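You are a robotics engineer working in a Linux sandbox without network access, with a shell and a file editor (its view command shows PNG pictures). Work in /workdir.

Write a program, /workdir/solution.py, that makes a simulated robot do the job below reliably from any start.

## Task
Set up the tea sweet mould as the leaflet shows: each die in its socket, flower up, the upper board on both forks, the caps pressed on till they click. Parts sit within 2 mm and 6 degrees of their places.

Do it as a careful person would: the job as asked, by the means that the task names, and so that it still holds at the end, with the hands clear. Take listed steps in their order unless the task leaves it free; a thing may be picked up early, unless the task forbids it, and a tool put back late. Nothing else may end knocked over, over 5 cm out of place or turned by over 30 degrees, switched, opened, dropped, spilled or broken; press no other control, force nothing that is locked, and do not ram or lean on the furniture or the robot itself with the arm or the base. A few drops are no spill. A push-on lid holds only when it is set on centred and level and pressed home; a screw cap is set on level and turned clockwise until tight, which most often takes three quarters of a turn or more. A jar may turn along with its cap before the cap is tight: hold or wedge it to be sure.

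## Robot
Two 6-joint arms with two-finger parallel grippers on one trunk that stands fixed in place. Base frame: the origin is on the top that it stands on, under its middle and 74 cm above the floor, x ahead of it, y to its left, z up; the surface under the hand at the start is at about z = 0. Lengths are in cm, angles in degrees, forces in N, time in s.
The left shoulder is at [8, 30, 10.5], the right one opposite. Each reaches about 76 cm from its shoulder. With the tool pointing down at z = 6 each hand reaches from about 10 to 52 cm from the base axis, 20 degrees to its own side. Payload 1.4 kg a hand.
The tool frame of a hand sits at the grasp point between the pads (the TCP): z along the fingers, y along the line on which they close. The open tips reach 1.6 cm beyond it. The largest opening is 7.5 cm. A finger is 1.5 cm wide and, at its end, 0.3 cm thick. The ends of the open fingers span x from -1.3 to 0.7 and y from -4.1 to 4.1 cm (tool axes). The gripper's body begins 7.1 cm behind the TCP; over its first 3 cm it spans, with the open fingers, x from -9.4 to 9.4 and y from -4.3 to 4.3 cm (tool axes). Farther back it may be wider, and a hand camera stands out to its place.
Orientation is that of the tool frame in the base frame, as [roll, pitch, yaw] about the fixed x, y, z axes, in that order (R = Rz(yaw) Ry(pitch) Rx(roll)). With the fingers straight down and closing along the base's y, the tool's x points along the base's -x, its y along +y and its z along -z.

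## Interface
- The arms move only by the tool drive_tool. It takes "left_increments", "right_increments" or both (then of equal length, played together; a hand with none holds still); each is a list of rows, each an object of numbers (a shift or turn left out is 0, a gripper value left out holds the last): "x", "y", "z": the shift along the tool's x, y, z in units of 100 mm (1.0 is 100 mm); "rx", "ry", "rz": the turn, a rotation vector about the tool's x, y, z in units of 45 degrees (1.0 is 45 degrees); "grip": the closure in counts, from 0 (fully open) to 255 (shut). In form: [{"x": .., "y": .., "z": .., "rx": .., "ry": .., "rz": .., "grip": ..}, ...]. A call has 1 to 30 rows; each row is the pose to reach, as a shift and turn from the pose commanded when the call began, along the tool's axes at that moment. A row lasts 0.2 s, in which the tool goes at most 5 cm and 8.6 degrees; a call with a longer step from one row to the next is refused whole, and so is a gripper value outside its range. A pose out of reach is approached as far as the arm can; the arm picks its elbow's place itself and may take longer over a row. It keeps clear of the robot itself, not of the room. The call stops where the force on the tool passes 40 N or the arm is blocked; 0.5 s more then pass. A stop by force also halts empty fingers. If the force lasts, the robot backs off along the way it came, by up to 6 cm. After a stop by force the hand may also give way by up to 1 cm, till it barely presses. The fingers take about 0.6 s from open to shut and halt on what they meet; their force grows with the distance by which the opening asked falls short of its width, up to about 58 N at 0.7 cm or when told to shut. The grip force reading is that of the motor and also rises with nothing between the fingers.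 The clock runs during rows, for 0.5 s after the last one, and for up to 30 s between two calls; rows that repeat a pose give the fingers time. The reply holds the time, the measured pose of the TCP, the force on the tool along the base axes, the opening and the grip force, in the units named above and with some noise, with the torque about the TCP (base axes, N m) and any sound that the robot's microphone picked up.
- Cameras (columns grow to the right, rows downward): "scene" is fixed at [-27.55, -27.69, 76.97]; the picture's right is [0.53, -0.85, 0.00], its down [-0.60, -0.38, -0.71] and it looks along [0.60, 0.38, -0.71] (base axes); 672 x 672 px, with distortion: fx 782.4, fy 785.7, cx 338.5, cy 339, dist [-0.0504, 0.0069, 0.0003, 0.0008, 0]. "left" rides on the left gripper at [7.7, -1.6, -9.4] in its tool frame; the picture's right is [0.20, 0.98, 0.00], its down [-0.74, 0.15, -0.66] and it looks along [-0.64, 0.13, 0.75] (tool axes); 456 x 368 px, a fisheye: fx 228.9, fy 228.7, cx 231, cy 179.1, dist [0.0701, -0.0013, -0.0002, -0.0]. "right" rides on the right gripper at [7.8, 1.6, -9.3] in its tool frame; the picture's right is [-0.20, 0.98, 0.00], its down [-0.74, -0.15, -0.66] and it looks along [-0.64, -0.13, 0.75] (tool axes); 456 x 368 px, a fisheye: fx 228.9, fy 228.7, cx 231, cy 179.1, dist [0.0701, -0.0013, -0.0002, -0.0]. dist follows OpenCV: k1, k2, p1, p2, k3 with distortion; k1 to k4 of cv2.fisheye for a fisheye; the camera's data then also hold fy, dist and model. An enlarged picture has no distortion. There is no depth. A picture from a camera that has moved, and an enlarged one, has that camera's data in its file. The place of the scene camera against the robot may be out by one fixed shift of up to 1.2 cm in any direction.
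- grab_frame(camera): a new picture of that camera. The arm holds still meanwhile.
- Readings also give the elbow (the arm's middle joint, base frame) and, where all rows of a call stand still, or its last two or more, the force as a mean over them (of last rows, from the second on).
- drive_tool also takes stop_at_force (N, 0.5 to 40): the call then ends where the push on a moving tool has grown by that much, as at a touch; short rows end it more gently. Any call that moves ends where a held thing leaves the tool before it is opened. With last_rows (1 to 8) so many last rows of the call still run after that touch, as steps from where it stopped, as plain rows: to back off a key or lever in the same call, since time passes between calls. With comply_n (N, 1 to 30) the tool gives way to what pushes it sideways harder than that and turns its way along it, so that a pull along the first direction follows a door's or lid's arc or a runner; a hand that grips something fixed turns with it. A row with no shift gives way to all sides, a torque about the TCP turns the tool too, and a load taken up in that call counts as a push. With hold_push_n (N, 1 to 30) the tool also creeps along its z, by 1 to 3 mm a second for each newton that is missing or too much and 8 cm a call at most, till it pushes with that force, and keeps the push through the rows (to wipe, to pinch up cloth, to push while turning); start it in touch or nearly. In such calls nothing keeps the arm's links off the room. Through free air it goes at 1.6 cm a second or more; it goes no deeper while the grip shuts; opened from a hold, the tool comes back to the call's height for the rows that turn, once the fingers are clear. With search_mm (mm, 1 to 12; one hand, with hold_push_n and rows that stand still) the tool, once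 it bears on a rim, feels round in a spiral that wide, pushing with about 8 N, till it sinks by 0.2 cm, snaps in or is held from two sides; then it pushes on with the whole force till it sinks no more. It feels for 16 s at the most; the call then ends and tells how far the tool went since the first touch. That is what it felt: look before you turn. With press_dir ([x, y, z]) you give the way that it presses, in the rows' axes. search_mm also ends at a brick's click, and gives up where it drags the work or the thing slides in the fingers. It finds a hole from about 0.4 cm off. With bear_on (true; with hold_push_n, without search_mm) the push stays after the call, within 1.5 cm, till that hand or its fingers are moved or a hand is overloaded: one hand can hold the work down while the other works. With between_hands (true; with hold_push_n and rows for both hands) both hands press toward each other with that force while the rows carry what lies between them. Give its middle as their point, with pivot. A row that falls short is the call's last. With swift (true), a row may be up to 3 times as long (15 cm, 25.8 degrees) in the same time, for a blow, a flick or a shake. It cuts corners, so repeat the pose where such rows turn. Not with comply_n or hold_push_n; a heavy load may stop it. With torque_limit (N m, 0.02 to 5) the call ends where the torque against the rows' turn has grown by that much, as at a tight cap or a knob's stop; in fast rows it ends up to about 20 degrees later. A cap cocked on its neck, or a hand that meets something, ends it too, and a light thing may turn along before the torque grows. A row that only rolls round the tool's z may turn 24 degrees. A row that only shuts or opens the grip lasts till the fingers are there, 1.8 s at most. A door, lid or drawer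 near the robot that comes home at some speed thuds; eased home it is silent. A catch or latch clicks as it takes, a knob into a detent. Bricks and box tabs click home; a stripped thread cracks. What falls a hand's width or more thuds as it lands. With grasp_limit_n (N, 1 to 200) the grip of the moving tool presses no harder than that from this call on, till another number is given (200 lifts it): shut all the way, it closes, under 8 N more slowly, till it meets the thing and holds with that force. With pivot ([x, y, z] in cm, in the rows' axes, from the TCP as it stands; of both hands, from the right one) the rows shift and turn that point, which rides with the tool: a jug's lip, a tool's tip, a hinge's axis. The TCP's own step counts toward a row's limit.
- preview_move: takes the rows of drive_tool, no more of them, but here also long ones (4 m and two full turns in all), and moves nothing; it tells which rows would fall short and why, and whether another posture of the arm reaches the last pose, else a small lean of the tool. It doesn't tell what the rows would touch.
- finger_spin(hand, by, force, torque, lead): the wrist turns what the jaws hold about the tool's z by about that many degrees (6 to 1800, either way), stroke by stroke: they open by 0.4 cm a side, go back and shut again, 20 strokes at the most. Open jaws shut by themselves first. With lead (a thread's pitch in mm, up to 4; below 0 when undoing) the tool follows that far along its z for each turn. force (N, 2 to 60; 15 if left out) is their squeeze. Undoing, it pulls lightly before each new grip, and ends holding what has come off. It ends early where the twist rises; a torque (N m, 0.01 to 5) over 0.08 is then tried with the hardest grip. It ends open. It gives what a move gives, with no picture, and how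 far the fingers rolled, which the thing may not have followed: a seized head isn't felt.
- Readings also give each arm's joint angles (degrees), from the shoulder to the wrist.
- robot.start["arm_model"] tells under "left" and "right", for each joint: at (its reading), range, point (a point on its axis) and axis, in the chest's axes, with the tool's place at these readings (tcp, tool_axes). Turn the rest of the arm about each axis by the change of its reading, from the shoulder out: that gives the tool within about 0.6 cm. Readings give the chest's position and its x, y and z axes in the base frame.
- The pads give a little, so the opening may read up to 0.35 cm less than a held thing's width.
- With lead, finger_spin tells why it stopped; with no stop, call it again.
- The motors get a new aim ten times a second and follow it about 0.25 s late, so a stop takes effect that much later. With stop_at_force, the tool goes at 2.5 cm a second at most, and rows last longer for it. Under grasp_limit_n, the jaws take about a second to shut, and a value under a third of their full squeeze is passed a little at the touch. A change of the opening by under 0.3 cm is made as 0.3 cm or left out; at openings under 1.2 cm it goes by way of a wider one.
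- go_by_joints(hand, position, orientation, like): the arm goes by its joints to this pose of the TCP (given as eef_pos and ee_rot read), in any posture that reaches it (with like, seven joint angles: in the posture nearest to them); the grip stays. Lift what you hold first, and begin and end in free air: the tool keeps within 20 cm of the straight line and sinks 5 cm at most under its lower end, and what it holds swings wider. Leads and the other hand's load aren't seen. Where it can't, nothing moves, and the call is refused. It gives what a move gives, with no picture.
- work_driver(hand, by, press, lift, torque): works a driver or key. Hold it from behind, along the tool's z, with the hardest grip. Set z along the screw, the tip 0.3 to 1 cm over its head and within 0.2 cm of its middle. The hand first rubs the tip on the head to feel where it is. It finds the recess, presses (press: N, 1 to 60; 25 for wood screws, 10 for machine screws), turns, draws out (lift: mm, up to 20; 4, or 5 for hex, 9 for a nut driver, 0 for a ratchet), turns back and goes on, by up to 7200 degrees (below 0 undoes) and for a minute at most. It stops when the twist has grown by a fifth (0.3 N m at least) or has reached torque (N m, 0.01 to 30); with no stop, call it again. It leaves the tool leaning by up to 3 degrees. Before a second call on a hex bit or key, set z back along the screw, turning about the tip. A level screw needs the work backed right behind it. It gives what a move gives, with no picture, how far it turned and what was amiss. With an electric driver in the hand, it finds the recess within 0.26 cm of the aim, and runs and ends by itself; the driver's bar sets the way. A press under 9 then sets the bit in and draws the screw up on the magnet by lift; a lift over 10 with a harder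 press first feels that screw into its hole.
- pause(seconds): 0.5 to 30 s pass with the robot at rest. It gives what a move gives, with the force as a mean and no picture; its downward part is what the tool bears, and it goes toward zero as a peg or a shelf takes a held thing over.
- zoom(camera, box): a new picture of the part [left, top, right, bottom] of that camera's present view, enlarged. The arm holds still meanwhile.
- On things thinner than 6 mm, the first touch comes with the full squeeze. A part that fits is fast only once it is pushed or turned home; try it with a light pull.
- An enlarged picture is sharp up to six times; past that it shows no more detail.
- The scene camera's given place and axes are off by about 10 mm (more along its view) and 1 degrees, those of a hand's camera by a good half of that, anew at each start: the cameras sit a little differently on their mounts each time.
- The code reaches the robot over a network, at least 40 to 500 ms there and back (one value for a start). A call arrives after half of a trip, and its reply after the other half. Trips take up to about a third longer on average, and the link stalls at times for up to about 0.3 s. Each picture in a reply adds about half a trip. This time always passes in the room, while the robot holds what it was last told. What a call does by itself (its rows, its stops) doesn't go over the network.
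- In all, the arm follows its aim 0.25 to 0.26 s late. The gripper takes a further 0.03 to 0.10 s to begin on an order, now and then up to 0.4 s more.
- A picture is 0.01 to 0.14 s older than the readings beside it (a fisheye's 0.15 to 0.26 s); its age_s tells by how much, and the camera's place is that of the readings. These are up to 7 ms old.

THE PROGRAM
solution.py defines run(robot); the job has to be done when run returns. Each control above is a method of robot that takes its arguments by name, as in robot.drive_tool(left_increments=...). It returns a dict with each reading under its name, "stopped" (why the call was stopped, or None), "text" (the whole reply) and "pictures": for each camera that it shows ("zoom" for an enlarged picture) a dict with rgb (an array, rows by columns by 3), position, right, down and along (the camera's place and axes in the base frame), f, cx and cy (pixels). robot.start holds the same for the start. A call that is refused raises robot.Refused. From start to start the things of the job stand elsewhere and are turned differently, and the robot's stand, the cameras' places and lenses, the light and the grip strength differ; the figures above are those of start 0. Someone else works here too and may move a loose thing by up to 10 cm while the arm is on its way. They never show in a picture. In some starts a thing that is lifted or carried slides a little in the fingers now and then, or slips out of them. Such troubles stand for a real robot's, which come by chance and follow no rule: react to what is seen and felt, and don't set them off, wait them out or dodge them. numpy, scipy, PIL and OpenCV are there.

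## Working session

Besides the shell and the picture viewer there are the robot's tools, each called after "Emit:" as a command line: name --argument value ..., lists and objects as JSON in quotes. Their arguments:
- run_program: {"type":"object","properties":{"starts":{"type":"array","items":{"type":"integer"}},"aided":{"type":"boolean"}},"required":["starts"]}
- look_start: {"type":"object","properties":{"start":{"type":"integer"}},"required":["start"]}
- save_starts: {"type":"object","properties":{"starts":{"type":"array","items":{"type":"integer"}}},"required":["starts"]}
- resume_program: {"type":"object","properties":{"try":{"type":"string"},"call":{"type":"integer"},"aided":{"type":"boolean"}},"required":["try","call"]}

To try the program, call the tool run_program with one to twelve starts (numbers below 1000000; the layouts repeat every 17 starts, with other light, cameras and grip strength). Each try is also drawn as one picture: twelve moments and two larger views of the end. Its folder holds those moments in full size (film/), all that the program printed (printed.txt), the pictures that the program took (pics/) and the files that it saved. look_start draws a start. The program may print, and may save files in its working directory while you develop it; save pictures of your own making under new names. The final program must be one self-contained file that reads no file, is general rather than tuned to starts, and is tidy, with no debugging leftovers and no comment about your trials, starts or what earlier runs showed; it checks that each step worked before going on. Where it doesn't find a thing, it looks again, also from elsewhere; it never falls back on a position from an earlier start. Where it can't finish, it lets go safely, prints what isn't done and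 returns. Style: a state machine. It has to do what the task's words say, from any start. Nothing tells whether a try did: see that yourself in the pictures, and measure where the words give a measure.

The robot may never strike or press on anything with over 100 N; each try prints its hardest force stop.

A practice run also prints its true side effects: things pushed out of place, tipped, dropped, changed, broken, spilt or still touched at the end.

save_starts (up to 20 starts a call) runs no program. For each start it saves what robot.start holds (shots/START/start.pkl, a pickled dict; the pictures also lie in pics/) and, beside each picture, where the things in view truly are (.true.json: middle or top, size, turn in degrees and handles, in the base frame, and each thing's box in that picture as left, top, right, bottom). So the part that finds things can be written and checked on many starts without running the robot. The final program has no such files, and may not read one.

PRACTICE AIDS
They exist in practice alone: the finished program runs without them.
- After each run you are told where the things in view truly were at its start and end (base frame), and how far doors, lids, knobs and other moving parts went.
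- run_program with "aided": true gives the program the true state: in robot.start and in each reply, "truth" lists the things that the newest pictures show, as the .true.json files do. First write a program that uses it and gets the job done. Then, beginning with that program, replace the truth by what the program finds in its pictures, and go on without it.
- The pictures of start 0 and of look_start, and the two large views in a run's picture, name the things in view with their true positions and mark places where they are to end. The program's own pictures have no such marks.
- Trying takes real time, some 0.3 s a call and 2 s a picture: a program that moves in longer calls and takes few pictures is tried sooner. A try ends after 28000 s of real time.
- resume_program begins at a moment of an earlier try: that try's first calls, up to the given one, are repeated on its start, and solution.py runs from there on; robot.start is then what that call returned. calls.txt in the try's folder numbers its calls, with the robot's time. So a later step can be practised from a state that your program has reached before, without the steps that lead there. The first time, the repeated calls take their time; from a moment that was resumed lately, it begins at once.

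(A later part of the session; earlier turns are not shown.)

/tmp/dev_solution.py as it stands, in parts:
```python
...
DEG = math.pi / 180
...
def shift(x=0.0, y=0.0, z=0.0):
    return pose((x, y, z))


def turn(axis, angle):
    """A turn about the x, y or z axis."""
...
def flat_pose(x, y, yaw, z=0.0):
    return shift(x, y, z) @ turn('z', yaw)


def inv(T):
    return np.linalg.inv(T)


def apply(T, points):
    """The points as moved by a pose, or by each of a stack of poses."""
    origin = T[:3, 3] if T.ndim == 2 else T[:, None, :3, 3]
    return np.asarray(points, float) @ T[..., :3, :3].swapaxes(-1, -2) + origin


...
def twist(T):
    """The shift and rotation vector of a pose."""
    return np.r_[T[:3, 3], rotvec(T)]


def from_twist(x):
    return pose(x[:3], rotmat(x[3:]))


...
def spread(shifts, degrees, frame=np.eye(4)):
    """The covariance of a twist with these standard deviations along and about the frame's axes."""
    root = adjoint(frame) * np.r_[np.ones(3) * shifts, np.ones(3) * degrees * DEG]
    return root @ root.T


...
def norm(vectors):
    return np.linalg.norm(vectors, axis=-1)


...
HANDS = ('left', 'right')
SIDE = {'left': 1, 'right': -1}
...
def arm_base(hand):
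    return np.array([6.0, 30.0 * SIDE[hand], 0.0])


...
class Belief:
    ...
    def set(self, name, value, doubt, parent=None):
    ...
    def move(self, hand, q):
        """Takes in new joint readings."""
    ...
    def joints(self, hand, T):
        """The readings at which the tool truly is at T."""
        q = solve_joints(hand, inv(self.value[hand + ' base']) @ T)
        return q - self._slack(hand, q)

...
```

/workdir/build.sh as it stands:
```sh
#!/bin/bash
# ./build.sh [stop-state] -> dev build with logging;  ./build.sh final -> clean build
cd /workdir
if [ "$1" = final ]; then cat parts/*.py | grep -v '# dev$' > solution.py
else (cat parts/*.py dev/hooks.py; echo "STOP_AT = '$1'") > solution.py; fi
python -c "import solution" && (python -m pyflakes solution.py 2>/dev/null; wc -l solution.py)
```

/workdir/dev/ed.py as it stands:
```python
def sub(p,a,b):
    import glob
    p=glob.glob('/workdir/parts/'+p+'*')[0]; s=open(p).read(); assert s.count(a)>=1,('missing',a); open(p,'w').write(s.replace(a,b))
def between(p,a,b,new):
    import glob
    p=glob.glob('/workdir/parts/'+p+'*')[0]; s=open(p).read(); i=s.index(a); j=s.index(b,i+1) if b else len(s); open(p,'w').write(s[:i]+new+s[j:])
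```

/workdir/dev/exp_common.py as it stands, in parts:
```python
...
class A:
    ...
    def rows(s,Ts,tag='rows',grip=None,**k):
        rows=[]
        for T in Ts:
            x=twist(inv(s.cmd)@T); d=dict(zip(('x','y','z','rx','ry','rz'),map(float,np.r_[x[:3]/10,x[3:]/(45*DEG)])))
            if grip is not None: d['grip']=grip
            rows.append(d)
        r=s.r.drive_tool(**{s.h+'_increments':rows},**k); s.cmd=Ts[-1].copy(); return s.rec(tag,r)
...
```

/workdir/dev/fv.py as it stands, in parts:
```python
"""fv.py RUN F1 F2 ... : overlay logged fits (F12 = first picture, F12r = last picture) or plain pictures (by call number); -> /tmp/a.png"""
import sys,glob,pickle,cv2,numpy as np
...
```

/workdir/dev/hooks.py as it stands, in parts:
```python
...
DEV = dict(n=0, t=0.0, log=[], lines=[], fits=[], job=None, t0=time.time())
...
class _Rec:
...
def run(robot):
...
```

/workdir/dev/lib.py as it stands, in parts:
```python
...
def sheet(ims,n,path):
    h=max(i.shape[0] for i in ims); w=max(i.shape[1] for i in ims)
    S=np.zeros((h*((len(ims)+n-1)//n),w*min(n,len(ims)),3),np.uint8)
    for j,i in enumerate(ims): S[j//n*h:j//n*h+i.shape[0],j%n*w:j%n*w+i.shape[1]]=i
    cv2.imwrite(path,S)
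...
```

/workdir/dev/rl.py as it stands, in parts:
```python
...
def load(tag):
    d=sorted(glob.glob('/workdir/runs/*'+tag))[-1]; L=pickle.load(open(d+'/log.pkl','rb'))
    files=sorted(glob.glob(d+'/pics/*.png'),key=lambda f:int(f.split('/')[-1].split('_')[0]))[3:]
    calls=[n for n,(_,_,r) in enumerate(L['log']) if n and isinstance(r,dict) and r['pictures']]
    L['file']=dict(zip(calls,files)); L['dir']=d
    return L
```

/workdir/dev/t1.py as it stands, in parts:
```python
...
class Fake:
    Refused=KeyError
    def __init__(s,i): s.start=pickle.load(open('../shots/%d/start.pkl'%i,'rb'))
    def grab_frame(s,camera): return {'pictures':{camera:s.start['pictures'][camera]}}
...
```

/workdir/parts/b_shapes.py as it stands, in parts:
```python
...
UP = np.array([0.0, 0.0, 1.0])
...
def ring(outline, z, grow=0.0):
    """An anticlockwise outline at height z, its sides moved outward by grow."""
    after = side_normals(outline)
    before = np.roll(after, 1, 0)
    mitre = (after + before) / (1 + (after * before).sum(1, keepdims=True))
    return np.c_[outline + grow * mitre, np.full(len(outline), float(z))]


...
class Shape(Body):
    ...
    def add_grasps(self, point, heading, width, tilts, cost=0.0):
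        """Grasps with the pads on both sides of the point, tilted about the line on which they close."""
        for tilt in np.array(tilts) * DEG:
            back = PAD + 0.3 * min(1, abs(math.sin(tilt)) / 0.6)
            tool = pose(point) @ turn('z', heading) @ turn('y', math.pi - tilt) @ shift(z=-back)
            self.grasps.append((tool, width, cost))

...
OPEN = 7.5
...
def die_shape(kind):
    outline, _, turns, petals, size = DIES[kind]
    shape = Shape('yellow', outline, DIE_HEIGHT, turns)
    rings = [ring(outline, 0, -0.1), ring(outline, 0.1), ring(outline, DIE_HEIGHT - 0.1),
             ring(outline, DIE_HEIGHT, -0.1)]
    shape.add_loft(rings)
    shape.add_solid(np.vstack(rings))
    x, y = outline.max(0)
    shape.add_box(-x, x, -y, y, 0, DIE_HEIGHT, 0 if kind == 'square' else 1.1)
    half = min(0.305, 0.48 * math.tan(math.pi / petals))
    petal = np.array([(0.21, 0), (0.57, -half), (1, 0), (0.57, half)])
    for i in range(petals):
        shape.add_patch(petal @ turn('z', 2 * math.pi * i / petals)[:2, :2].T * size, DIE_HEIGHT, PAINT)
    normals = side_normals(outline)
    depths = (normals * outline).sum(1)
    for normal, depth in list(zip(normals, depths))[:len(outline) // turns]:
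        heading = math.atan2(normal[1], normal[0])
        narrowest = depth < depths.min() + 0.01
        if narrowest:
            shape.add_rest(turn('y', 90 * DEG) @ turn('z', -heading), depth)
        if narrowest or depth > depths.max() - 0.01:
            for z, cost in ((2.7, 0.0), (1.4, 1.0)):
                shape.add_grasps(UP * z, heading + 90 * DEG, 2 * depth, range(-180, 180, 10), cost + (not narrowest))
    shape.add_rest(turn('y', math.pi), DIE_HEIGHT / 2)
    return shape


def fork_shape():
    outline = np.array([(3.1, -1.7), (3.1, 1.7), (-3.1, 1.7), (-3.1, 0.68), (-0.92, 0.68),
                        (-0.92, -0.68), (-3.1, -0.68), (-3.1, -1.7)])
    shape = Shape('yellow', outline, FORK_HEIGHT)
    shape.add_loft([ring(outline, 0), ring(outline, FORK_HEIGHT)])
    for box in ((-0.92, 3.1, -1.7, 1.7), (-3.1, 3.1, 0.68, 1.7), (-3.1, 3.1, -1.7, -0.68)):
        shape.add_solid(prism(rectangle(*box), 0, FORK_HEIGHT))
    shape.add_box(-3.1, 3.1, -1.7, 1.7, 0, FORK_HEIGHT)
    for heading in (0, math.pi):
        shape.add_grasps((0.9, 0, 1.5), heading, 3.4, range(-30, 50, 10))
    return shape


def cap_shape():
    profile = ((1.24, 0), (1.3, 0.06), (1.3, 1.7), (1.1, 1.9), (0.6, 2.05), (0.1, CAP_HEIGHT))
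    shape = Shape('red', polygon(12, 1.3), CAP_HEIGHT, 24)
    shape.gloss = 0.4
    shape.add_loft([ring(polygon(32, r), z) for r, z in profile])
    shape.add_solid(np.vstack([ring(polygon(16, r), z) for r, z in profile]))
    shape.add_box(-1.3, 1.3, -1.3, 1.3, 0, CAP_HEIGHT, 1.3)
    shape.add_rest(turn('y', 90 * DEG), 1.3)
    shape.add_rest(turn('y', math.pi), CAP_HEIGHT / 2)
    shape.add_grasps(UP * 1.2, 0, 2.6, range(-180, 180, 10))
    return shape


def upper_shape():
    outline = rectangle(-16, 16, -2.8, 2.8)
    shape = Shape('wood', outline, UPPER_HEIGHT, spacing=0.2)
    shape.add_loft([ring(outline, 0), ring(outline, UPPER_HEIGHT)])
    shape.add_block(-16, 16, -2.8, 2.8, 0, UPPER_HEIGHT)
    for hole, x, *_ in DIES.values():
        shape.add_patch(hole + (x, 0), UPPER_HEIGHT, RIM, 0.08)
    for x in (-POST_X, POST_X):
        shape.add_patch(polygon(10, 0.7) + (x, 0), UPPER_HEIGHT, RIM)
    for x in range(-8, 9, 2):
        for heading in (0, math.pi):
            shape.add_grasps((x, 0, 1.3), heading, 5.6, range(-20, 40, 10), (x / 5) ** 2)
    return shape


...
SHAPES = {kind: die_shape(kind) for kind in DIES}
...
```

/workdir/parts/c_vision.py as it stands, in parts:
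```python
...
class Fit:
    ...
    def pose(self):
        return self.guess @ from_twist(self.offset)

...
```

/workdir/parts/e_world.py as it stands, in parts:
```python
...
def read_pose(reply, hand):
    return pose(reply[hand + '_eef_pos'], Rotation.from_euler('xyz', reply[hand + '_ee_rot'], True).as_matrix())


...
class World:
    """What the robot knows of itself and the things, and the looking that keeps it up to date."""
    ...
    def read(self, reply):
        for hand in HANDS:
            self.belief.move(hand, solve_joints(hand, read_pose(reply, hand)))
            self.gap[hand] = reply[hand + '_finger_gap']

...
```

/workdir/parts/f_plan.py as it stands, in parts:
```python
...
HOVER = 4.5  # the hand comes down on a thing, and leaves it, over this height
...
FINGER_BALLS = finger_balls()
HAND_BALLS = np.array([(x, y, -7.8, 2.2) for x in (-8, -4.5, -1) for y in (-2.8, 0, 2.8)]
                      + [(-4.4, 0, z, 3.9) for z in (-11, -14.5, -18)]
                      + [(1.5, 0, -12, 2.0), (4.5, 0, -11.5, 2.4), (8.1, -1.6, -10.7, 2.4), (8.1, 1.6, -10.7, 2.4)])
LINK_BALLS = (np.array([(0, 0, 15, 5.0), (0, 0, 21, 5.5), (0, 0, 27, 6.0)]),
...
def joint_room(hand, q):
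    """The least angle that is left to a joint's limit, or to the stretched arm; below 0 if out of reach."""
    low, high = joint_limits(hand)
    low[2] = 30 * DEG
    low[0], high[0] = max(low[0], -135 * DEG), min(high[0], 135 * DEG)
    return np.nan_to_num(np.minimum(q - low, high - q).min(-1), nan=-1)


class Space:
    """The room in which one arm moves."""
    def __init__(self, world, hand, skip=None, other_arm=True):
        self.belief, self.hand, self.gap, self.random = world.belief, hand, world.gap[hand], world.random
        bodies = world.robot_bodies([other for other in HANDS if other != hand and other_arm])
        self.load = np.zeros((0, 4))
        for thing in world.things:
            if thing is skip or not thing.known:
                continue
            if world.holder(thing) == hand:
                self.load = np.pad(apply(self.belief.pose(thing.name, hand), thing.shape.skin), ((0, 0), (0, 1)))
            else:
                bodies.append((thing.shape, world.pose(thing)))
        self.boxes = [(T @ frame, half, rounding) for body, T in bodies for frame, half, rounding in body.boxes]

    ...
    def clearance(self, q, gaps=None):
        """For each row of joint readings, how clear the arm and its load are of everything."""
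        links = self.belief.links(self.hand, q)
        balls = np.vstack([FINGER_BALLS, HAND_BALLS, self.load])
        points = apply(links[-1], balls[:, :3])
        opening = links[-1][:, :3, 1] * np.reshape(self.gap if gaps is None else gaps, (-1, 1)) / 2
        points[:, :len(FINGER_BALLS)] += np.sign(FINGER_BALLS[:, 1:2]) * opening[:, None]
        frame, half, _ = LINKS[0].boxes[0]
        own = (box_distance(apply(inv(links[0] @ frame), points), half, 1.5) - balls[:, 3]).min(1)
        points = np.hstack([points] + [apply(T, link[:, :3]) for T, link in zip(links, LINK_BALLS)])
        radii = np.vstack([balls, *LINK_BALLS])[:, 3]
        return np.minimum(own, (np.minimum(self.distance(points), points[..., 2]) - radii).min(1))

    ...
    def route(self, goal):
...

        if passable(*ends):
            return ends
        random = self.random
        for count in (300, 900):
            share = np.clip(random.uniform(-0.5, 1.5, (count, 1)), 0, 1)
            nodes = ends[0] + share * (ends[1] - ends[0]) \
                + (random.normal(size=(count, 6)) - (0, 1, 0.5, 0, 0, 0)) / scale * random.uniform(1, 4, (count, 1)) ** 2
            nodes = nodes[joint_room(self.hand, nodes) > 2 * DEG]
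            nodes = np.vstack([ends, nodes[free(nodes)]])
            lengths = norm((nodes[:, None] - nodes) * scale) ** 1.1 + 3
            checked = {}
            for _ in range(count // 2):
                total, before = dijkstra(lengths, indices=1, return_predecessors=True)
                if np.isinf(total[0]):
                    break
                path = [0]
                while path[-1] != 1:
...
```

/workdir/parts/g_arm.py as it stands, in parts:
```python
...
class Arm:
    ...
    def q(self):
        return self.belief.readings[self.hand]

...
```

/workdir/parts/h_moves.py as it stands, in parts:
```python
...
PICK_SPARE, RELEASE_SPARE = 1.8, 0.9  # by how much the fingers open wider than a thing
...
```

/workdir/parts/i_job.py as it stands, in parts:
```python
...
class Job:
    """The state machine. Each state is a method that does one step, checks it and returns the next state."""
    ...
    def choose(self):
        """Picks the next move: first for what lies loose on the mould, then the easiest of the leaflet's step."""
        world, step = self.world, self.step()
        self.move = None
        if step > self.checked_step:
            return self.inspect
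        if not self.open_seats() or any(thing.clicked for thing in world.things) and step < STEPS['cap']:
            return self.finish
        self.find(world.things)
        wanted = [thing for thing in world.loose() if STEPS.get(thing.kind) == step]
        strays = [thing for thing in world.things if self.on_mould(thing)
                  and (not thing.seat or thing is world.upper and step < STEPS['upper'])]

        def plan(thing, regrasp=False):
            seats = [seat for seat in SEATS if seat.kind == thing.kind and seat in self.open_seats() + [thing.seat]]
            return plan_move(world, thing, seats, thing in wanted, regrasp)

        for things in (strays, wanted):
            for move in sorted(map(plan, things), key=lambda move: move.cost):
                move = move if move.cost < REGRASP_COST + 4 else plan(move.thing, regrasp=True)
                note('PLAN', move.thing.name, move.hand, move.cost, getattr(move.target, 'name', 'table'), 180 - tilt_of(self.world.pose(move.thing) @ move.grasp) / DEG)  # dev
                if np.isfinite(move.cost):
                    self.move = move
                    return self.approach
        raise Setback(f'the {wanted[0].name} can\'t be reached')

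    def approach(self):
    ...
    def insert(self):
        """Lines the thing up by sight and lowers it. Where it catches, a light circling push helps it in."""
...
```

```bash
cd /workdir && cat dev/lib.py | head -20; ls dev shots shots/0; python - <<'EOF'
import json,glob
f=glob.glob('/workdir/shots/0/**/*scene*true.json',recursive=True)[0]
print(open(f).read()[:700])
EOF
```

```text
import glob,pickle,sys,time
for f in sorted(glob.glob('/workdir/parts/*.py')): exec(compile(open(f).read(),f,'exec'))
exec(compile(open('/workdir/dev/hooks.py').read(),'/workdir/dev/hooks.py','exec')); STOP_AT=''
np.set_printoptions(precision=2,suppress=True,linewidth=220,floatmode='fixed',sign=' ')
def canvas(p,k=2,gamma=.7):
    im=np.clip(255*(p.rgb/220)**gamma,0,255).astype(np.uint8)[...,::-1]
    return cv2.resize(im,None,fx=k,fy=k,interpolation=cv2.INTER_CUBIC)
def dots(im,p,X,c,k=2):
    for u in p.pixels(X):
        x,y=((u+.5)*k-.5).round().astype(int)
        if 0<=x<im.shape[1] and 0<=y<im.shape[0]: im[y:y+1+(k>1),x:x+1+(k>1)]=c
def overlay(im,p,shape,T,blockers=(),k=2):
    X,_,_,kinds=shape.visible(T,blockers)
    for kd,c in enumerate([(0,255,0),(255,255,0),(255,0,0),(255,0,255)]): dots(im,p,X[kinds==kd],c,k)
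    return im
def sheet(ims,n,path):
    h=max(i.shape[0] for i in ims); w=max(i.shape[1] for i in ims)
    S=np.zeros((h*((len(ims)+n-1)//n),w*min(n,len(ims)),3),np.uint8)
    for j,i in enumerate(ims): S[j//n*h:j//n*h+i.shape[0],j%n*w:j%n*w+i.shape[1]]=i
    cv2.imwrite(path,S)
dev:
an1.py
an2.py
cal1.pkl
cal1.py
cal2.py
cal3.py
col.py
ed.py
exp1.py
exp2.py
exp3.py
exp_common.py
fing0.py
fing1.py
fv.py
fviews.pkl
hooks.py
k1.py
k2.py
kin0.py
lib.py
meas0.py
meas1.py
meas2.py
meas3.py
mounts.pkl
rl.py
stiff.py
t1.py
v1.py
v2.py
v3.py
v4.py

shots:
0
1
10
11
12
13
14
15
16
2
3
4
5
6
7
8
9

shots/0:
pics
start.pkl
{"time_s": 0.0, "things": [{"name": "lower die board", "centre": [36.4, 7.1, 4.3], "size": [35.6, 7.2, 8.7], "yaw": -102.0, "tilt": 0, "foot_top_z": [0.0, 8.7], "box": [252, 256, 491, 442]}, {"name": "square sweet die", "centre": [51.2, 18.8, 2.0], "size": [2.6, 2.6, 4.0], "yaw": 46.0, "tilt": 0, "foot_top_z": [0.0, 4.0], "box": [335, 237, 357, 270]}, {"name": "oval sweet die", "centre": [31.9, 42.2, 2.0], "size": [2.4, 3.8, 4.0], "yaw": -160.0, "tilt": 0, "foot_top_z": [0.0, 4.0], "box": [127, 256, 155, 287]}, {"name": "hexagonal sweet die", "centre": [48.1, 42.9, 2.0], "size": [3.4, 2.9, 4.0], "yaw": -21.0, "tilt": 0, "foot_top_z": [0.0, 4.0], "box": [195, 198, 217, 229]}, {"name": "diamon
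```

```bash
cd /workdir/dev && cat > fake.py <<'EOF'
"""fake.py N [N..] : run the state machine with perfect sight and a kinematic robot. N>=100: layout N%100 mirrored/jittered; option topple=KIND:REST"""
from lib import *
import json,collections
def layout(i):
    out={}
    for f in glob.glob('/workdir/shots/%d/pics/*.true.json'%(i%100))+glob.glob('/workdir/dev/layouts/%d.json'%(i%100)):
        for t in json.load(open(f))['things']:
            kind=next(k for k in SHAPES if k in t['name']); out[kind,round(t['centre'][0]),round(t['centre'][1])]=(kind,flat_pose(*t['centre'][:2],t['yaw']*DEG))
    return list(out.values())
class Fake:
    class Refused(Exception): pass
    def __init__(s,i):
        s.start=pickle.load(open('../shots/%d/start.pkl'%(i%100),'rb')); s.T={h:read_pose(s.start,h) for h in HANDS}; s.g={h:7.5 for h in HANDS}; s.t=0
    def reply(s):
        r={'stopped':None,'text':'','time':s.t}
        for h in HANDS: r.update({h+'_eef_pos':s.T[h][:3,3],h+'_ee_rot':Rotation.from_matrix(s.T[h][:3,:3]).as_euler('xyz',True),h+'_finger_gap':s.g[h]})
        return r
    def pause(s,seconds): return s.reply()
    def go_by_joints(s,**k): return s.reply()
    def drive_tool(s,**k):
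        (h,rows),=k.items(); h=h.split('_')[0]; T0=s.T[h]; assert 0<len(rows)<=30,len(rows); s.t+=1+.2*len(rows)
        for row in rows:
            T=T0@from_twist(np.array([row[a] for a in ('x','y','z','rx','ry','rz')])*np.repeat((10,45*DEG),3)); d=twist(inv(s.T[h])@T)
            assert norm(d[:3])<5 and norm(d[3:])<8.6*DEG,d; s.T[h]=T
            if 'grip' in row: s.g[h]=DEV['job'].move.width if row['grip']==255 else 7.5*(1-row['grip']/255)
        r=s.reply()
        if 'STATE press' in DEV['lines'][-1]: r['heard']='snap'
        return r
class V:
    def __init__(s,c): s.camera=c; s.frame=c+' camera'
def scan(w,view,near=None):
    for t in w.things:
        if not t.known:
            if t.name not in w.belief.value:
                j=[k for k,_ in LAY].index(t.kind); w.belief.set(t.name,LAY.pop(j)[1],spread(.1,1))
            t.known=True
World.grab=lambda w,c:V(c); World.enlarge=lambda *a:[]; World.see_fingers=World.track=lambda *a,**k:True; World.scan=scan
for a in [a for a in sys.argv[1:] if a.isdigit()]:
    i=int(a); LAY=layout(i); DEV.update(n=0,lines=[],log=[]); rng=np.random.default_rng(i)
    if i>=100: LAY=[(k,T if k in('leaflet','lower') else T@turn('z',math.pi*rng.integers(2) if k=='upper' else rng.uniform(0,7))) for k,T in LAY]
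    if 'topple' in sys.argv: LAY=[(k,T@SHAPES[k].rests[rng.integers(len(SHAPES[k].rests))]) for k,T in LAY]
    if len(LAY)!=12: print(i,'incomplete',len(LAY)); continue
    t=time.time(); DEV['job']=j=Job(_Rec(Fake(i))); j.run()
    pl=[l.split(' PLAN ')[1].split() for l in DEV['lines'] if 'PLAN' in l]
    print(i,'cpu %.0f sim %.0f'%(time.time()-t,DEV['t']),' '.join('%s:%s%.0f/%.0f%s'%(p[0][:3],p[2][0].upper(),float(p[3]),float(p[-1]),'>T' if p[4]=='table' else '') for p in pl),dict(collections.Counter(l.split('SETBACK')[1] for l in DEV['lines'] if 'SETBACK' in l)),flush=True)
EOF
python fake.py 0 1 2 3 4 5 6 7 8 2>&1 | tail -30 & python fake.py 9 10 11 12 13 14 15 16 2>&1 | tail -30; wait
```

```text
0 incomplete 11
Traceback (most recent call last):
  File "/workdir/dev/fake.py", line 43, in <module>
    t=time.time(); DEV['job']=j=Job(_Rec(Fake(i))); j.run()
                                    ^^^^
NameError: name '_Rec' is not defined
Traceback (most recent call last):
  File "/workdir/dev/fake.py", line 43, in <module>
    t=time.time(); DEV['job']=j=Job(_Rec(Fake(i))); j.run()
                                    ^^^^
NameError: name '_Rec' is not defined
```

```bash
cd /workdir/dev && sed -i 's/^import json,collections/import json,collections\nfrom lib import _Rec/' fake.py && (python fake.py 0 1 2 3 4 5 6 7 8 2>&1 | tail -12 & python fake.py 9 10 11 12 13 14 15 16 2>&1 | tail -12; wait)
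```

```text
Not done: the cap by the round die is not in its place.
15 cpu 15 sim 1452 squ:R1/20 squ:R1/20 squ:R2/21 squ:R3/20 hex:R2/20 rou:R2/10 rou:R2/20 rou:R2/20 dia:R4/20 ova:R4/30 ova:R2/20 squ:L7/39 squ:R6/30 for:R4/10 for:L2/19 for:L2/20 for:L6/20 for:L5/10 {" the square die doesn't go in": 3, ' the square die is not in its place': 2, ' the round die is not in its place': 1, " the round die doesn't go in": 1, " the oval die doesn't go in": 1, ' no way is free': 1, ' the fork by the round die is not in its place': 4, " the fork by the round die doesn't go in": 1}
Giving up: the round die doesn't go in.
Not done: the round die is not in its place.
Not done: the hexagonal die is not in its place.
Not done: the diamond die is not in its place.
Not done: the upper board is not in its place.
Not done: the fork by the diamond die is not in its place.
Not done: the cap by the diamond die is not in its place.
Not done: the fork by the round die is not in its place.
Not done: the cap by the round die is not in its place.
16 cpu 9 sim 1212 rou:L0/10 rou:L2/10 rou:L0/10 rou:L0/10 rou:L1/10 rou:L2/10 rou:L2/10 rou:L2/20 rou:L1/10 rou:L3/20 ova:R1/10 squ:L1/20 squ:L1/11 rou:L1/10 rou:L3/10 rou:L5/20 {' the round die is not in its place': 7, " the round die doesn't go in": 6, " the square die doesn't go in": 1}
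7 cpu 17 sim 950 hex:R0/10 hex:R0/10 hex:R0/10 squ:R1/10 squ:R1/11 squ:R2/20 squ:R1/10 rou:R1/20 rou:R2/21 dia:R4/20 dia:R2/21 dia:Linf/179 ova:L14/40>T dia:Linf/179 ova:R0/10 dia:Linf/179 dia:Linf/179 dia:Linf/179 dia:Linf/179 dia:Linf/179 dia:Linf/179 dia:Linf/179 dia:Linf/179 dia:Linf/179 dia:Linf/179 dia:Linf/179 dia:Linf/179 {' the hexagonal die is not in its place': 1, " the hexagonal die doesn't go in": 1, ' the square die is not in its place': 2, " the square die doesn't go in": 1, ' the round die is not in its place': 1, " the diamond die doesn't go in": 1, ' the diamond die is not in its place': 1, " the diamond die can't be reached": 6}
Giving up: the square die is not in its place.
Not done: the square die is not in its place.
Not done: the oval die is not in its place.
Not done: the hexagonal die is not in its place.
Not done: the diamond die is not in its place.
Not done: the upper board is not in its place.
Not done: the fork by the diamond die is not in its place.
Not done: the cap by the diamond die is not in its place.
Not done: the fork by the round die is not in its place.
Not done: the cap by the round die is not in its place.
8 cpu 33 sim 905 squ:R0/10 squ:R1/9 rou:L0/10 rou:L1/9 squ:R1/9 squ:R3/1 squ:R1/1 squ:R3/9 squ:L2/20 squ:R2/10 squ:R3/20 squ:R2/20 {' the square die is not in its place': 7, " the square die doesn't go in": 3, " the round die doesn't go in": 1, ' no way is free': 3}
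```

```bash
cd /workdir/dev && python - <<'EOF'
s=open('fake.py').read()
s=s.replace("for a in [a for","""LAG*=0
_lg=Job.let_go
def lg(j,support):
    _lg(j,support); n=j.move.thing.name; T=j.belief.value[n]
    if support: j.belief.value[n]=j.move.target.place.copy()
    else: T[2,3]=j.move.target[2,3]
Job.let_go=lg
import builtins,lib; lib.print=lambda *a:None
for a in [a for""")
open('fake.py','w').write(s)
EOF
(python fake.py 0 1 2 3 4 5 6 7 8 2>&1 | tail -12 & python fake.py 9 10 11 12 13 14 15 16 2>&1 | tail -12; wait) | cut -c1-330
```

```text
0 incomplete 11
1 cpu 13 sim 379 ova:R0/10 hex:R0/10 rou:R0/10 squ:R1/20 dia:R3/20 for:R5/20 for:Linf/30 for:Linf/30 for:Linf/30 for:Linf/30 for:Linf/30 for:Linf/30 for:Linf/30 for:Linf/30 for:Linf/30 for:Linf/30 for:Linf/30 for:Linf/30 for:Linf/30 for:Linf/30 {" the fork 2 can't be reached": 14}
2 cpu 12 sim 432 hex:R0/10 rou:L1/20 dia:R3/20 squ:L3/30 ova:L4/30 for:R0/0 for:Linf/30 for:Linf/30 for:Linf/30 for:Linf/30 for:Linf/30 for:Linf/30 for:Linf/30 for:Linf/30 for:Linf/30 for:Linf/30 for:Linf/30 for:Linf/30 for:Linf/30 for:Linf/30 {" the fork 1 can't be reached": 14}
3 cpu 5 sim 544 rou:L0/10 squ:L1/20 dia:R2/20 hex:L3/30 ova:L5/40 for:R1/0 for:R7/10>T for:L0/0 upp:R2/20 cap:R1/10 cap:L2/20 {}
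4 cpu 5 sim 534 dia:R0/10 squ:L0/10 hex:R0/10 rou:L1/10 ova:L3/30 for:R0/0 for:R6/0>T for:L0/0 upp:R1/20 cap:R1/10 cap:L2/20 {}
5 cpu 5 sim 577 squ:L0/10 ova:L1/10 hex:L1/20 rou:L2/20 dia:L3/20 for:R1/10 for:R7/0>T for:L0/0 upp:L1/20 cap:L2/10 cap:R2/20 {}
6 cpu 6 sim 497 squ:L0/10 ova:L2/20 hex:L2/20 dia:L3/20 rou:L8/50 for:R0/10 for:R8/0>T for:L1/20 upp:L3/10 cap:R2/20 cap:L2/20 {}
7 cpu 13 sim 457 hex:R0/10 squ:R1/10 rou:R1/20 dia:R4/20 ova:L14/40>T ova:R0/10 for:R5/10 for:Linf/30 for:Linf/30 for:Linf/30 for:Linf/30 for:Linf/30 for:Linf/30 for:Linf/30 for:Linf/30 for:Linf/30 for:Linf/30 for:Linf/30 for:Linf/30 for:Linf/30 for:Linf/30 {" the fork 2 can't be reached": 14}
8 cpu 27 sim 581 squ:R0/10 rou:L0/10 dia:R3/30 hex:L5/30 hex:R1/10 ova:R5/40 for:R1/10 for:R8/10>T for:R2/20 upp:L2/20 cap:R1/10 cap:R2/20 {' no way is free': 1}
9 cpu 7 sim 536 hex:L0/10 squ:R1/20 ova:R1/20 rou:R2/20 dia:L4/20 for:R4/30 for:R5/10 upp:L3/20 cap:R2/20 cap:R4/30 {}
10 cpu 6 sim 592 dia:L1/10 ova:L1/20 squ:L1/20 rou:L2/20 hex:L2/20 for:R1/10 for:R8/0>T for:L2/0 upp:L3/20 cap:L2/20 cap:R3/30 {}
11 cpu 22 sim 505 dia:R0/10 squ:L0/10 ova:L1/10 hex:L1/20 rou:Linf/180 rou:Linf/180 rou:Linf/180 rou:Linf/180 rou:Linf/180 rou:Linf/180 rou:Linf/180 rou:Linf/180 rou:Linf/180 rou:Linf/180 rou:Linf/180 rou:Linf/180 rou:Linf/180 rou:Linf/180 {" the round die can't be reached": 14}
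12 incomplete 11
13 cpu 6 sim 543 ova:L0/10 rou:L0/10 hex:L1/10 squ:L1/20 dia:L3/20 for:R0/10 for:L10/40 upp:L2/20 cap:R2/20 cap:R8/0>T cap:L1/10 {}
14 cpu 23 sim 579 rou:R0/0 hex:R0/10 squ:R0/10 ova:R1/10 dia:R3/20 for:R1/10 for:R13/20>T for:R1/20 upp:R1/10 cap:R1/10 cap:Linf/180 cap:Linf/180 cap:Linf/180 cap:Linf/180 cap:Linf/180 cap:Linf/180 cap:Linf/180 cap:Linf/180 cap:Linf/180 cap:Linf/180 cap:Linf/180 cap:Linf/180 cap:Linf/180 cap:Linf/180 {" the cap 2 can't be reache
15 cpu 11 sim 358 squ:R1/20 hex:R2/20 rou:R3/10 ova:R4/30 dia:R4/20 for:R4/10 for:Linf/30 for:Linf/30 for:Linf/30 for:Linf/30 for:Linf/30 for:Linf/30 for:Linf/30 for:Linf/30 for:Linf/30 for:Linf/30 for:Linf/30 for:Linf/30 for:Linf/30 for:Linf/30 {" the fork 1 can't be reached": 14}
16 cpu 11 sim 639 rou:L0/10 ova:R1/10 squ:L1/20 hex:L2/20 dia:L8/30 for:R1/0 for:Linf/30 for:Linf/30 for:Linf/30 for:Linf/30 for:Linf/30 for:Linf/30 for:Linf/30 for:Linf/30 for:Linf/30 for:Linf/30 for:Linf/30 for:Linf/30 for:Linf/30 for:Linf/30 {" the fork 1 can't be reached": 14}
```

```bash
cd /workdir/dev && python - <<'EOF'
s=open('fake.py').read()
s=s.replace("import builtins,lib; lib.print=lambda *a:None","import builtins,lib; lib.print=lambda *a:None; lib.MOST_SETBACKS=2")
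s=s.replace("for a in [a for a in sys.argv[1:] if a.isdigit()]:","for a in [a for a in sys.argv[1:] if a.isdigit() and __name__=='__main__']:")
open('fake.py','w').write(s)
EOF
cat > maps.py <<'EOF'
from fake import *
ims=[]
for i in map(int,sys.argv[1:]):
    k=3.4; im=np.full((int(92*k),int(130*k),3),255,np.uint8); P=lambda p:np.c_[(65-p[:,1])*k,(82-p[:,0])*k].astype(np.int32)
    for h in HANDS:
        for r in (4.5,20,45): cv2.circle(im,tuple(map(int,P(arm_base(h)[None])[0])),int(r*k),(190,190,190),1)
    cv2.circle(im,(int(65*k),int(82*k)),int(5*k),(0,0,0),1)
    for kind,T in layout(i):
        c={'yellow':(0,150,220),'red':(0,0,255),'wood':(40,40,120) if kind=='lower' else (140,60,0),'white':(120,120,120)}[SHAPES[kind].colour]
        cv2.polylines(im,[P(apply(T,ring(SHAPES[kind].outline,0)))],True,c,1,cv2.LINE_AA)
        if kind in('lower','upper'): cv2.circle(im,tuple(map(int,P(apply(T,[(14,0,0)]))[0])),3,c,-1)
    cv2.putText(im,str(i),(4,20),0,.7,0,2); ims.append(im)
sheet(ims,4,'/tmp/a.png')
EOF
python maps.py 0 1 2 5 6 7 8 9 10 11 12 13 14 15 16 4
```

```text
(no output)
```

View /tmp/a.png

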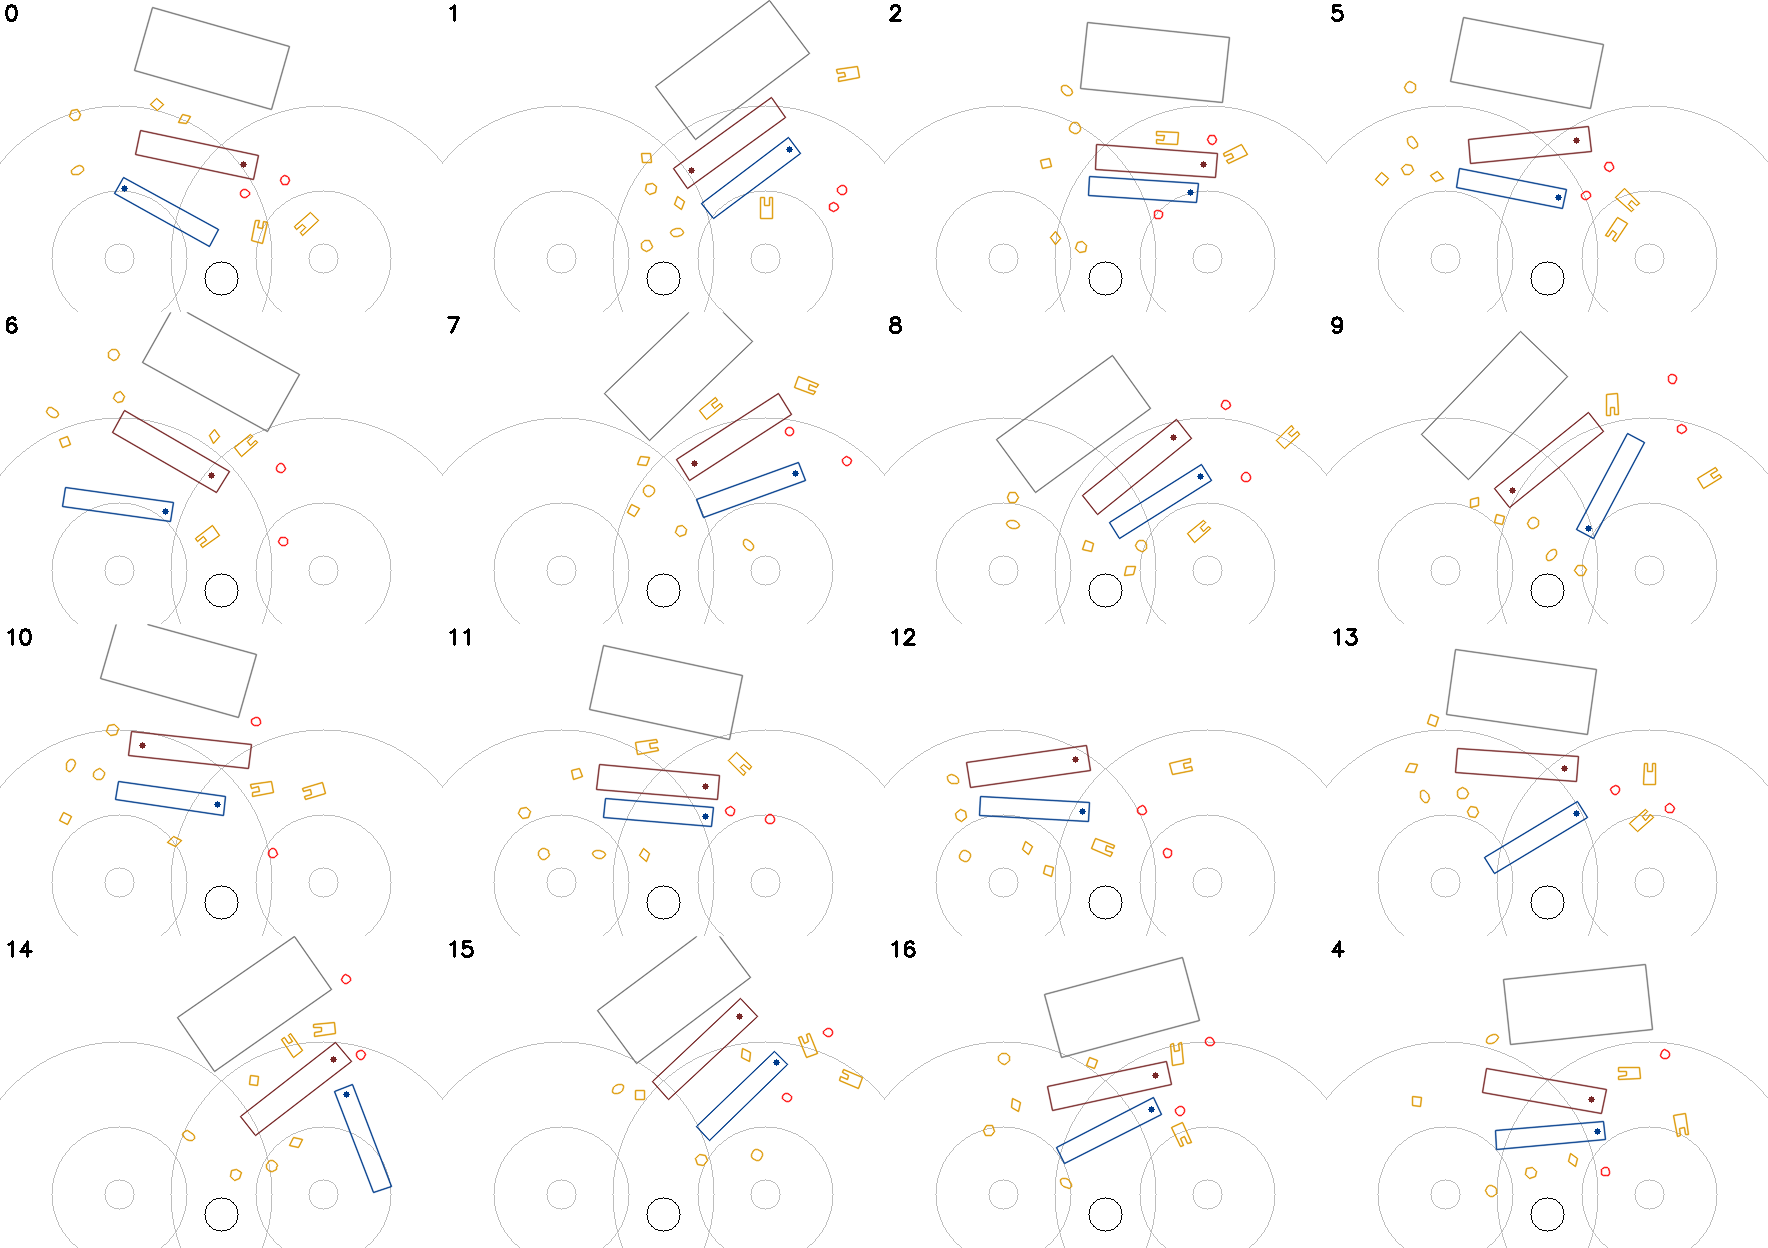

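```bash
cd /workdir/dev && python - <<'EOF'
from ed import *
sub('b',"""        shape.add_grasps((0.9, 0, 1.5), heading, 3.4, range(-30, 50, 10))
""","""        shape.add_grasps((0.9, 0, 1.5), heading, 3.4, range(-40, 55, 5))
        for prong in (-1.15, 1.15):
            shape.add_grasps((0, prong, 1.5), heading + 90 * DEG, 6.2, range(-40, 55, 5), 3.0)
""")
sub('b',"shape.add_grasps(UP * 1.2, 0, 2.6, range(-180, 180, 10))","shape.add_grasps(UP * 1.2, 0, 2.6, range(-180, 180, 5))")
sub('b',"2 * depth, range(-180, 180, 10)","2 * depth, range(-180, 180, 5)")
sub('b',"5.6, range(-20, 40, 10)","5.6, range(-25, 45, 5)")
EOF
cat > why.py <<'EOF'
from fake import *
import fake
def setup(i):
    fake.LAY=layout(i); j=Job(Fake(i)); DEV['job']=j; j.world.scan(None); return j,j.world
if __name__=='__main__':
  for a in sys.argv[1:]:
    i,name=a.split(':'); j,w=setup(int(i)); th=next(t for t in w.things if t.name.startswith(name)); sh=th.shape
    tools,widths,costs=(np.array(c) for c in zip(*sh.grasps)); G=(w.pose(th)@sh.symmetries[:,None]@tools).reshape(-1,4,4); gaps=np.tile(np.minimum(widths+PICK_SPARE,OPEN),len(sh.symmetries))
    print(a,w.pose(th)[:3,3])
    for h in HANDS:
        sp=Space(w,h,th,False); rows=[]
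        q0=w.belief.joints(h,G); q1=w.belief.joints(h,shift(z=HOVER)@G); room=np.minimum(joint_room(h,q0),joint_room(h,q1))/DEG
        for k in np.flatnonzero((room>-14)&(G[:,2,2]<-.3)):
            c0,c1=(sp.clearance(q[k][None],gaps[k:k+1])[0] for q in (q0,q1)); rows.append((min(room[k]/10,c0,c1),room[k],c0,c1,np.arccos(-G[k,2,2])/DEG,*q0[k]/DEG))
        for r in sorted(rows)[::-1][:4]: print(' ',h,np.array(r[1:]))
EOF
python why.py 11:round 14:'cap 2' 16:oval; (python fake.py 1 2 7 8 2>&1 | tail -12 & python fake.py 13 14 15 16 2>&1 | tail -12; wait) | cut -c1-330
```

```text
11:round [ 14.40  35.10   0.00]
  left [  9.42   0.26   0.18  25.00  -9.08  -9.00 143.80  66.11 -13.73  31.60]
  left [ 12.88   0.18   0.05  25.00  -9.08  -6.98 145.63  62.23 -13.73  31.60]
  left [  8.17   0.05   0.18  35.00  80.89  -0.28 143.21  67.13  18.39 -28.34]
  left [ 15.30  -0.04   0.02  10.00  56.64 -20.26 148.05  60.30   5.73 -34.70]
  right [  5.00   0.05   0.29  55.00  76.30  61.05  46.16  23.77 -30.25 -24.10]
  right [ 20.31  -0.94   0.33  60.00  75.57  57.22  57.17  11.49 -32.77 -21.82]
  right [  9.13  -1.01   0.11  55.00  76.30  61.52  48.21  21.24 -30.25 -24.10]
  right [35.87 -1.75 -1.15 60.00 80.43 50.72 70.97 -1.78 -9.79 -5.72]
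14:cap 2 [ 69.30 -36.80   0.00]
  right [ 11.03   0.53   2.44  45.00  -8.34  57.62  51.01  26.80 -10.78 -10.97]
  right [ 26.14   0.02   2.42  50.00  -8.71  52.96  62.86  14.67 -11.97 -10.25]
  right [ 15.28   0.02   2.58  50.00 -11.37  57.31  53.77  23.45 -24.92 -22.95]
  right [14.41 -0.36  2.19 45.00 -5.81 56.38 53.58 24.46  1.55  1.55]
16:oval [  9.30  11.50   0.00]
  left [ 28.13   2.08   4.72  35.00 -60.72 -26.00 146.87  48.06  33.44  70.57]
  left [ 22.79   2.07   4.29  30.00 -94.92 -19.85 141.93  53.72 -29.75 -81.83]
  left [ 28.50   2.07   4.81  30.00 -65.77 -25.31 145.45  48.00  27.79  65.91]
  left [ 23.58   2.07   5.00  25.00 -89.99 -19.94 141.24  53.03 -24.42 -76.78]
  right [ 51.52   2.08   5.00  35.00  79.47  17.13 108.56  26.64 -22.82 -36.94]
  right [ 45.32   2.08   5.00  30.00  81.01  19.75 103.32  32.98 -19.15 -36.97]
  right [ 39.21   2.07   5.00  25.00  82.50  22.74  97.88  39.17 -15.60 -36.77]
  right [ 33.11   2.07   5.00  20.00  83.92  26.07  92.19  45.31 -12.18 -36.38]
13 cpu 7 sim 541 rou:L0/5 ova:L0/10 hex:L1/15 squ:L1/20 dia:L3/20 for:R0/10 for:L10/40 upp:L2/20 cap:R2/15 cap:R8/0>T cap:L1/10 {}
14 cpu 6 sim 430 hex:R0/5 rou:R0/5 squ:R0/5 ova:R1/10 dia:R3/20 for:R1/10 for:R8/20 upp:R1/10 cap:R1/5 cap:R8/45 {}
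15 cpu 5 sim 453 squ:R1/15 hex:R2/20 rou:R3/10 ova:R3/25 dia:R4/20 for:R4/5 for:R8/35 upp:R4/25 cap:R2/15 cap:R4/30 {}
16 cpu 5 sim 532 rou:L0/10 ova:R1/15 squ:L1/20 hex:L2/20 dia:L8/30 for:R1/0 for:R9/40 upp:L1/15 cap:R1/10 cap:R4/30 {}
1 cpu 8 sim 463 hex:R0/5 ova:R0/5 rou:R0/10 squ:R1/15 dia:R3/20 for:R1/15 for:R9/40 upp:R1/10 cap:R1/10 cap:R2/15 {}
2 cpu 6 sim 527 hex:R0/5 rou:L1/15 squ:L2/25 dia:R3/20 ova:L4/30 for:R0/0 for:R10/0>T for:L1/10 upp:R4/10 cap:R1/5 cap:R2/15 {}
7 cpu 9 sim 539 hex:R0/10 squ:R1/15 rou:R1/20 dia:R4/20 ova:L13/45>T ova:R0/10 for:R5/10 for:R14/30>T for:R3/30 upp:R2/15 cap:R1/10 cap:R3/25 {}
8 cpu 16 sim 223 squ:R0/5 rou:L0/10 dia:R2/25 dia:R2/25 hex:L4/35 {' no way is free': 2}
```

```bash
cd /workdir/dev && cat > /tmp/r.py <<'EOF'
import sys; sys.path.insert(0,'.')
from why import *
_r=Space.route
def r(s,goal):
    t=time.time(); p=_r(s,goal); e=np.array([s.belief.readings[s.hand],goal])
    if p is None or time.time()-t>1: print(s.hand,p is not None and len(p),'%.1f'%(time.time()-t),e[0]/DEG,e[1]/DEG,s.clearance(e),s.clearance(np.linspace(*e,12)))
    return p
Space.route=r
import lib; lib.MOST_SETBACKS=4
j,w=setup(8); j.run()
EOF
python /tmp/r.py
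```

```text
left 4 1.5 [-32.34  27.84  63.81  74.89  27.54 -56.53] [ 60.00 -22.00  98.00  80.00   0.00   0.00] [ 4.48  5.00] [ 4.48  0.29 -3.12 -3.33 -1.81 -2.52  1.82  5.00  5.00  5.00  5.00  5.00]
left False 4.4 [-52.85  29.00  75.16  65.51   1.60   9.14] [ 60.00 -22.00  98.00  80.00   0.00   0.00] [ 0.94  5.00] [ 0.94  4.42  2.00 -2.45 -3.67 -3.14 -0.29  5.00  5.00  5.00  5.00  5.00]
left 4 2.7 [-52.85  29.00  75.16  65.51   1.60   9.14] [ 60.00 -22.00  98.00  80.00   0.00   0.00] [ 0.94  5.00] [ 0.94  4.42  2.00 -2.45 -3.67 -3.14 -0.29  5.00  5.00  5.00  5.00  5.00]
left False 4.3 [  9.27  -9.47 124.88  70.91  34.46 101.41] [-52.51  38.83  60.39  45.28  -0.80  -1.14] [ 2.97  1.68] [ 2.97 -0.56 -4.61 -4.66 -3.89 -3.43 -3.92 -1.66  0.68  3.69  3.35  1.68]
left False 4.8 [ 36.70 -20.99 134.38  36.50  -0.50  -0.87] [-52.47  46.12  45.92  57.41  -0.68  -1.17] [ 4.50  1.68] [ 4.50  5.00  5.00  2.07 -2.41 -4.54 -5.28 -5.26 -3.18 -0.08  5.00  1.68]
left False 5.0 [ 36.70 -20.99 134.38  36.50  -0.50  -0.87] [-45.21 -24.01 136.19  37.72  -0.26  -0.46] [ 4.50  4.37] [ 4.50  4.50  4.50  4.51  2.41 -0.51 -0.33 -1.16  0.02  2.65  4.48  4.37]
left False 5.6 [ 36.70 -20.99 134.38  36.50  -0.50  -0.87] [-79.44  18.05  95.94  35.63   0.40   0.70] [ 4.50  4.50] [ 4.50  5.00  4.89 -1.04 -3.72 -3.98 -2.12  2.72  0.40  0.78  2.61  4.50]
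left False 5.4 [ 36.70 -20.99 134.38  36.50  -0.50  -0.87] [-79.97  25.73  85.09  38.73   0.14   0.25] [ 4.50  4.27] [ 4.50  5.00  4.66 -1.58 -4.31 -4.26 -2.11  2.55  0.24  1.88  2.81  4.27]
left False 5.2 [ 36.70 -20.99 134.38  36.50  -0.50  -0.87] [-58.82 -24.04 136.20  37.79   1.73   3.01] [ 4.50  4.29] [ 4.50  4.50  4.50  3.82  0.28 -0.61 -1.04  0.56  3.73  4.50  4.41  4.29]
```

```bash
cd /workdir/dev && python - <<'EOF'
from ed import *
sub('f',"""            nodes = nodes[joint_room(self.hand, nodes) > 2 * DEG]
""","""            raised = random.uniform((-40, 35, 10, -10), (20, 110, 85, 10), (count // 10, 4)) * DEG
            nodes[:4 * len(raised), 1:5] = np.tile(raised, (4, 1))
            nodes = nodes[joint_room(self.hand, nodes) > 2 * DEG]
""")
sub('f',"(4.5, 0, -11.5, 2.4), (8.1, -1.6, -10.7, 2.4), (8.1, 1.6, -10.7, 2.4)])","(4.5, -0.5, -11.5, 2.4), (8.1, -1.6, -10.7, 2.4)])  # the left hand's")
sub('f',"""        balls = np.vstack([FINGER_BALLS, HAND_BALLS, self.load])
""","""        balls = np.vstack([FINGER_BALLS, HAND_BALLS * (1, SIDE[self.hand], 1, self.caution), self.load])
""")
sub('f',"""        self.load = np.zeros((0, 4))
""","""        self.load = np.zeros((0, 4))
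        self.caution = max(1 - 0.12 * skip.setbacks, 0.7) if skip else 1  # scales the room that is left round the hand
""")
sub('i',"""                    return self.approach
""","""                    return self.approach
                move.thing.setbacks += 1
""")
EOF
python /tmp/r.py; ls ../runs/012_start3/film | head -3
```

```text
00_0s.png
01_29s.png
02_54s.png
```

```bash
cd /workdir && ./build.sh && cat > s <<'EOF'
#!/usr/bin/env python
"""s [RUNPREFIX]: one-line summaries of a batch"""
import glob,sys,re
pre=sys.argv[1] if len(sys.argv)>1 else sorted(glob.glob('/workdir/runs/*'))[-1].split('/')[-1][:3]
for d in sorted(glob.glob('/workdir/runs/%s*'%pre),key=lambda d:int(d.split('start')[1])):
    try: L=open(d+'/notes.txt').read().split('\n')
    except OSError: print(d,'no notes'); continue
    c=lambda k:sum(k in l for l in L)
    print(d.split('/')[-1],[l for l in L if ' END ' in l][-1],'| tbl',c('STATE set_down'),'wig',c('WIGGLED'),'ins',c('INSERTED'),'mov',c('MOVED'),'gone',c('GONE'),'press',[l.split()[3] for l in L if 'PRESSED' in l and 'snap' in l],'OK' if 'Not done' not in open(d+'/printed.txt').read() and not c('CRASH') else 'FAILED')
    S=[l.split()[0]+l.split('SETBACK')[1][:70] for l in L if 'SETBACK' in l]
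    if S: print('     ',' | '.join(S[:6]),'...%d'%len(S) if len(S)>6 else '')
    if c('CRASH'): print('      CRASH',L[-7:-3])
EOF
chmod +x s
```

```text
1914 solution.py
```

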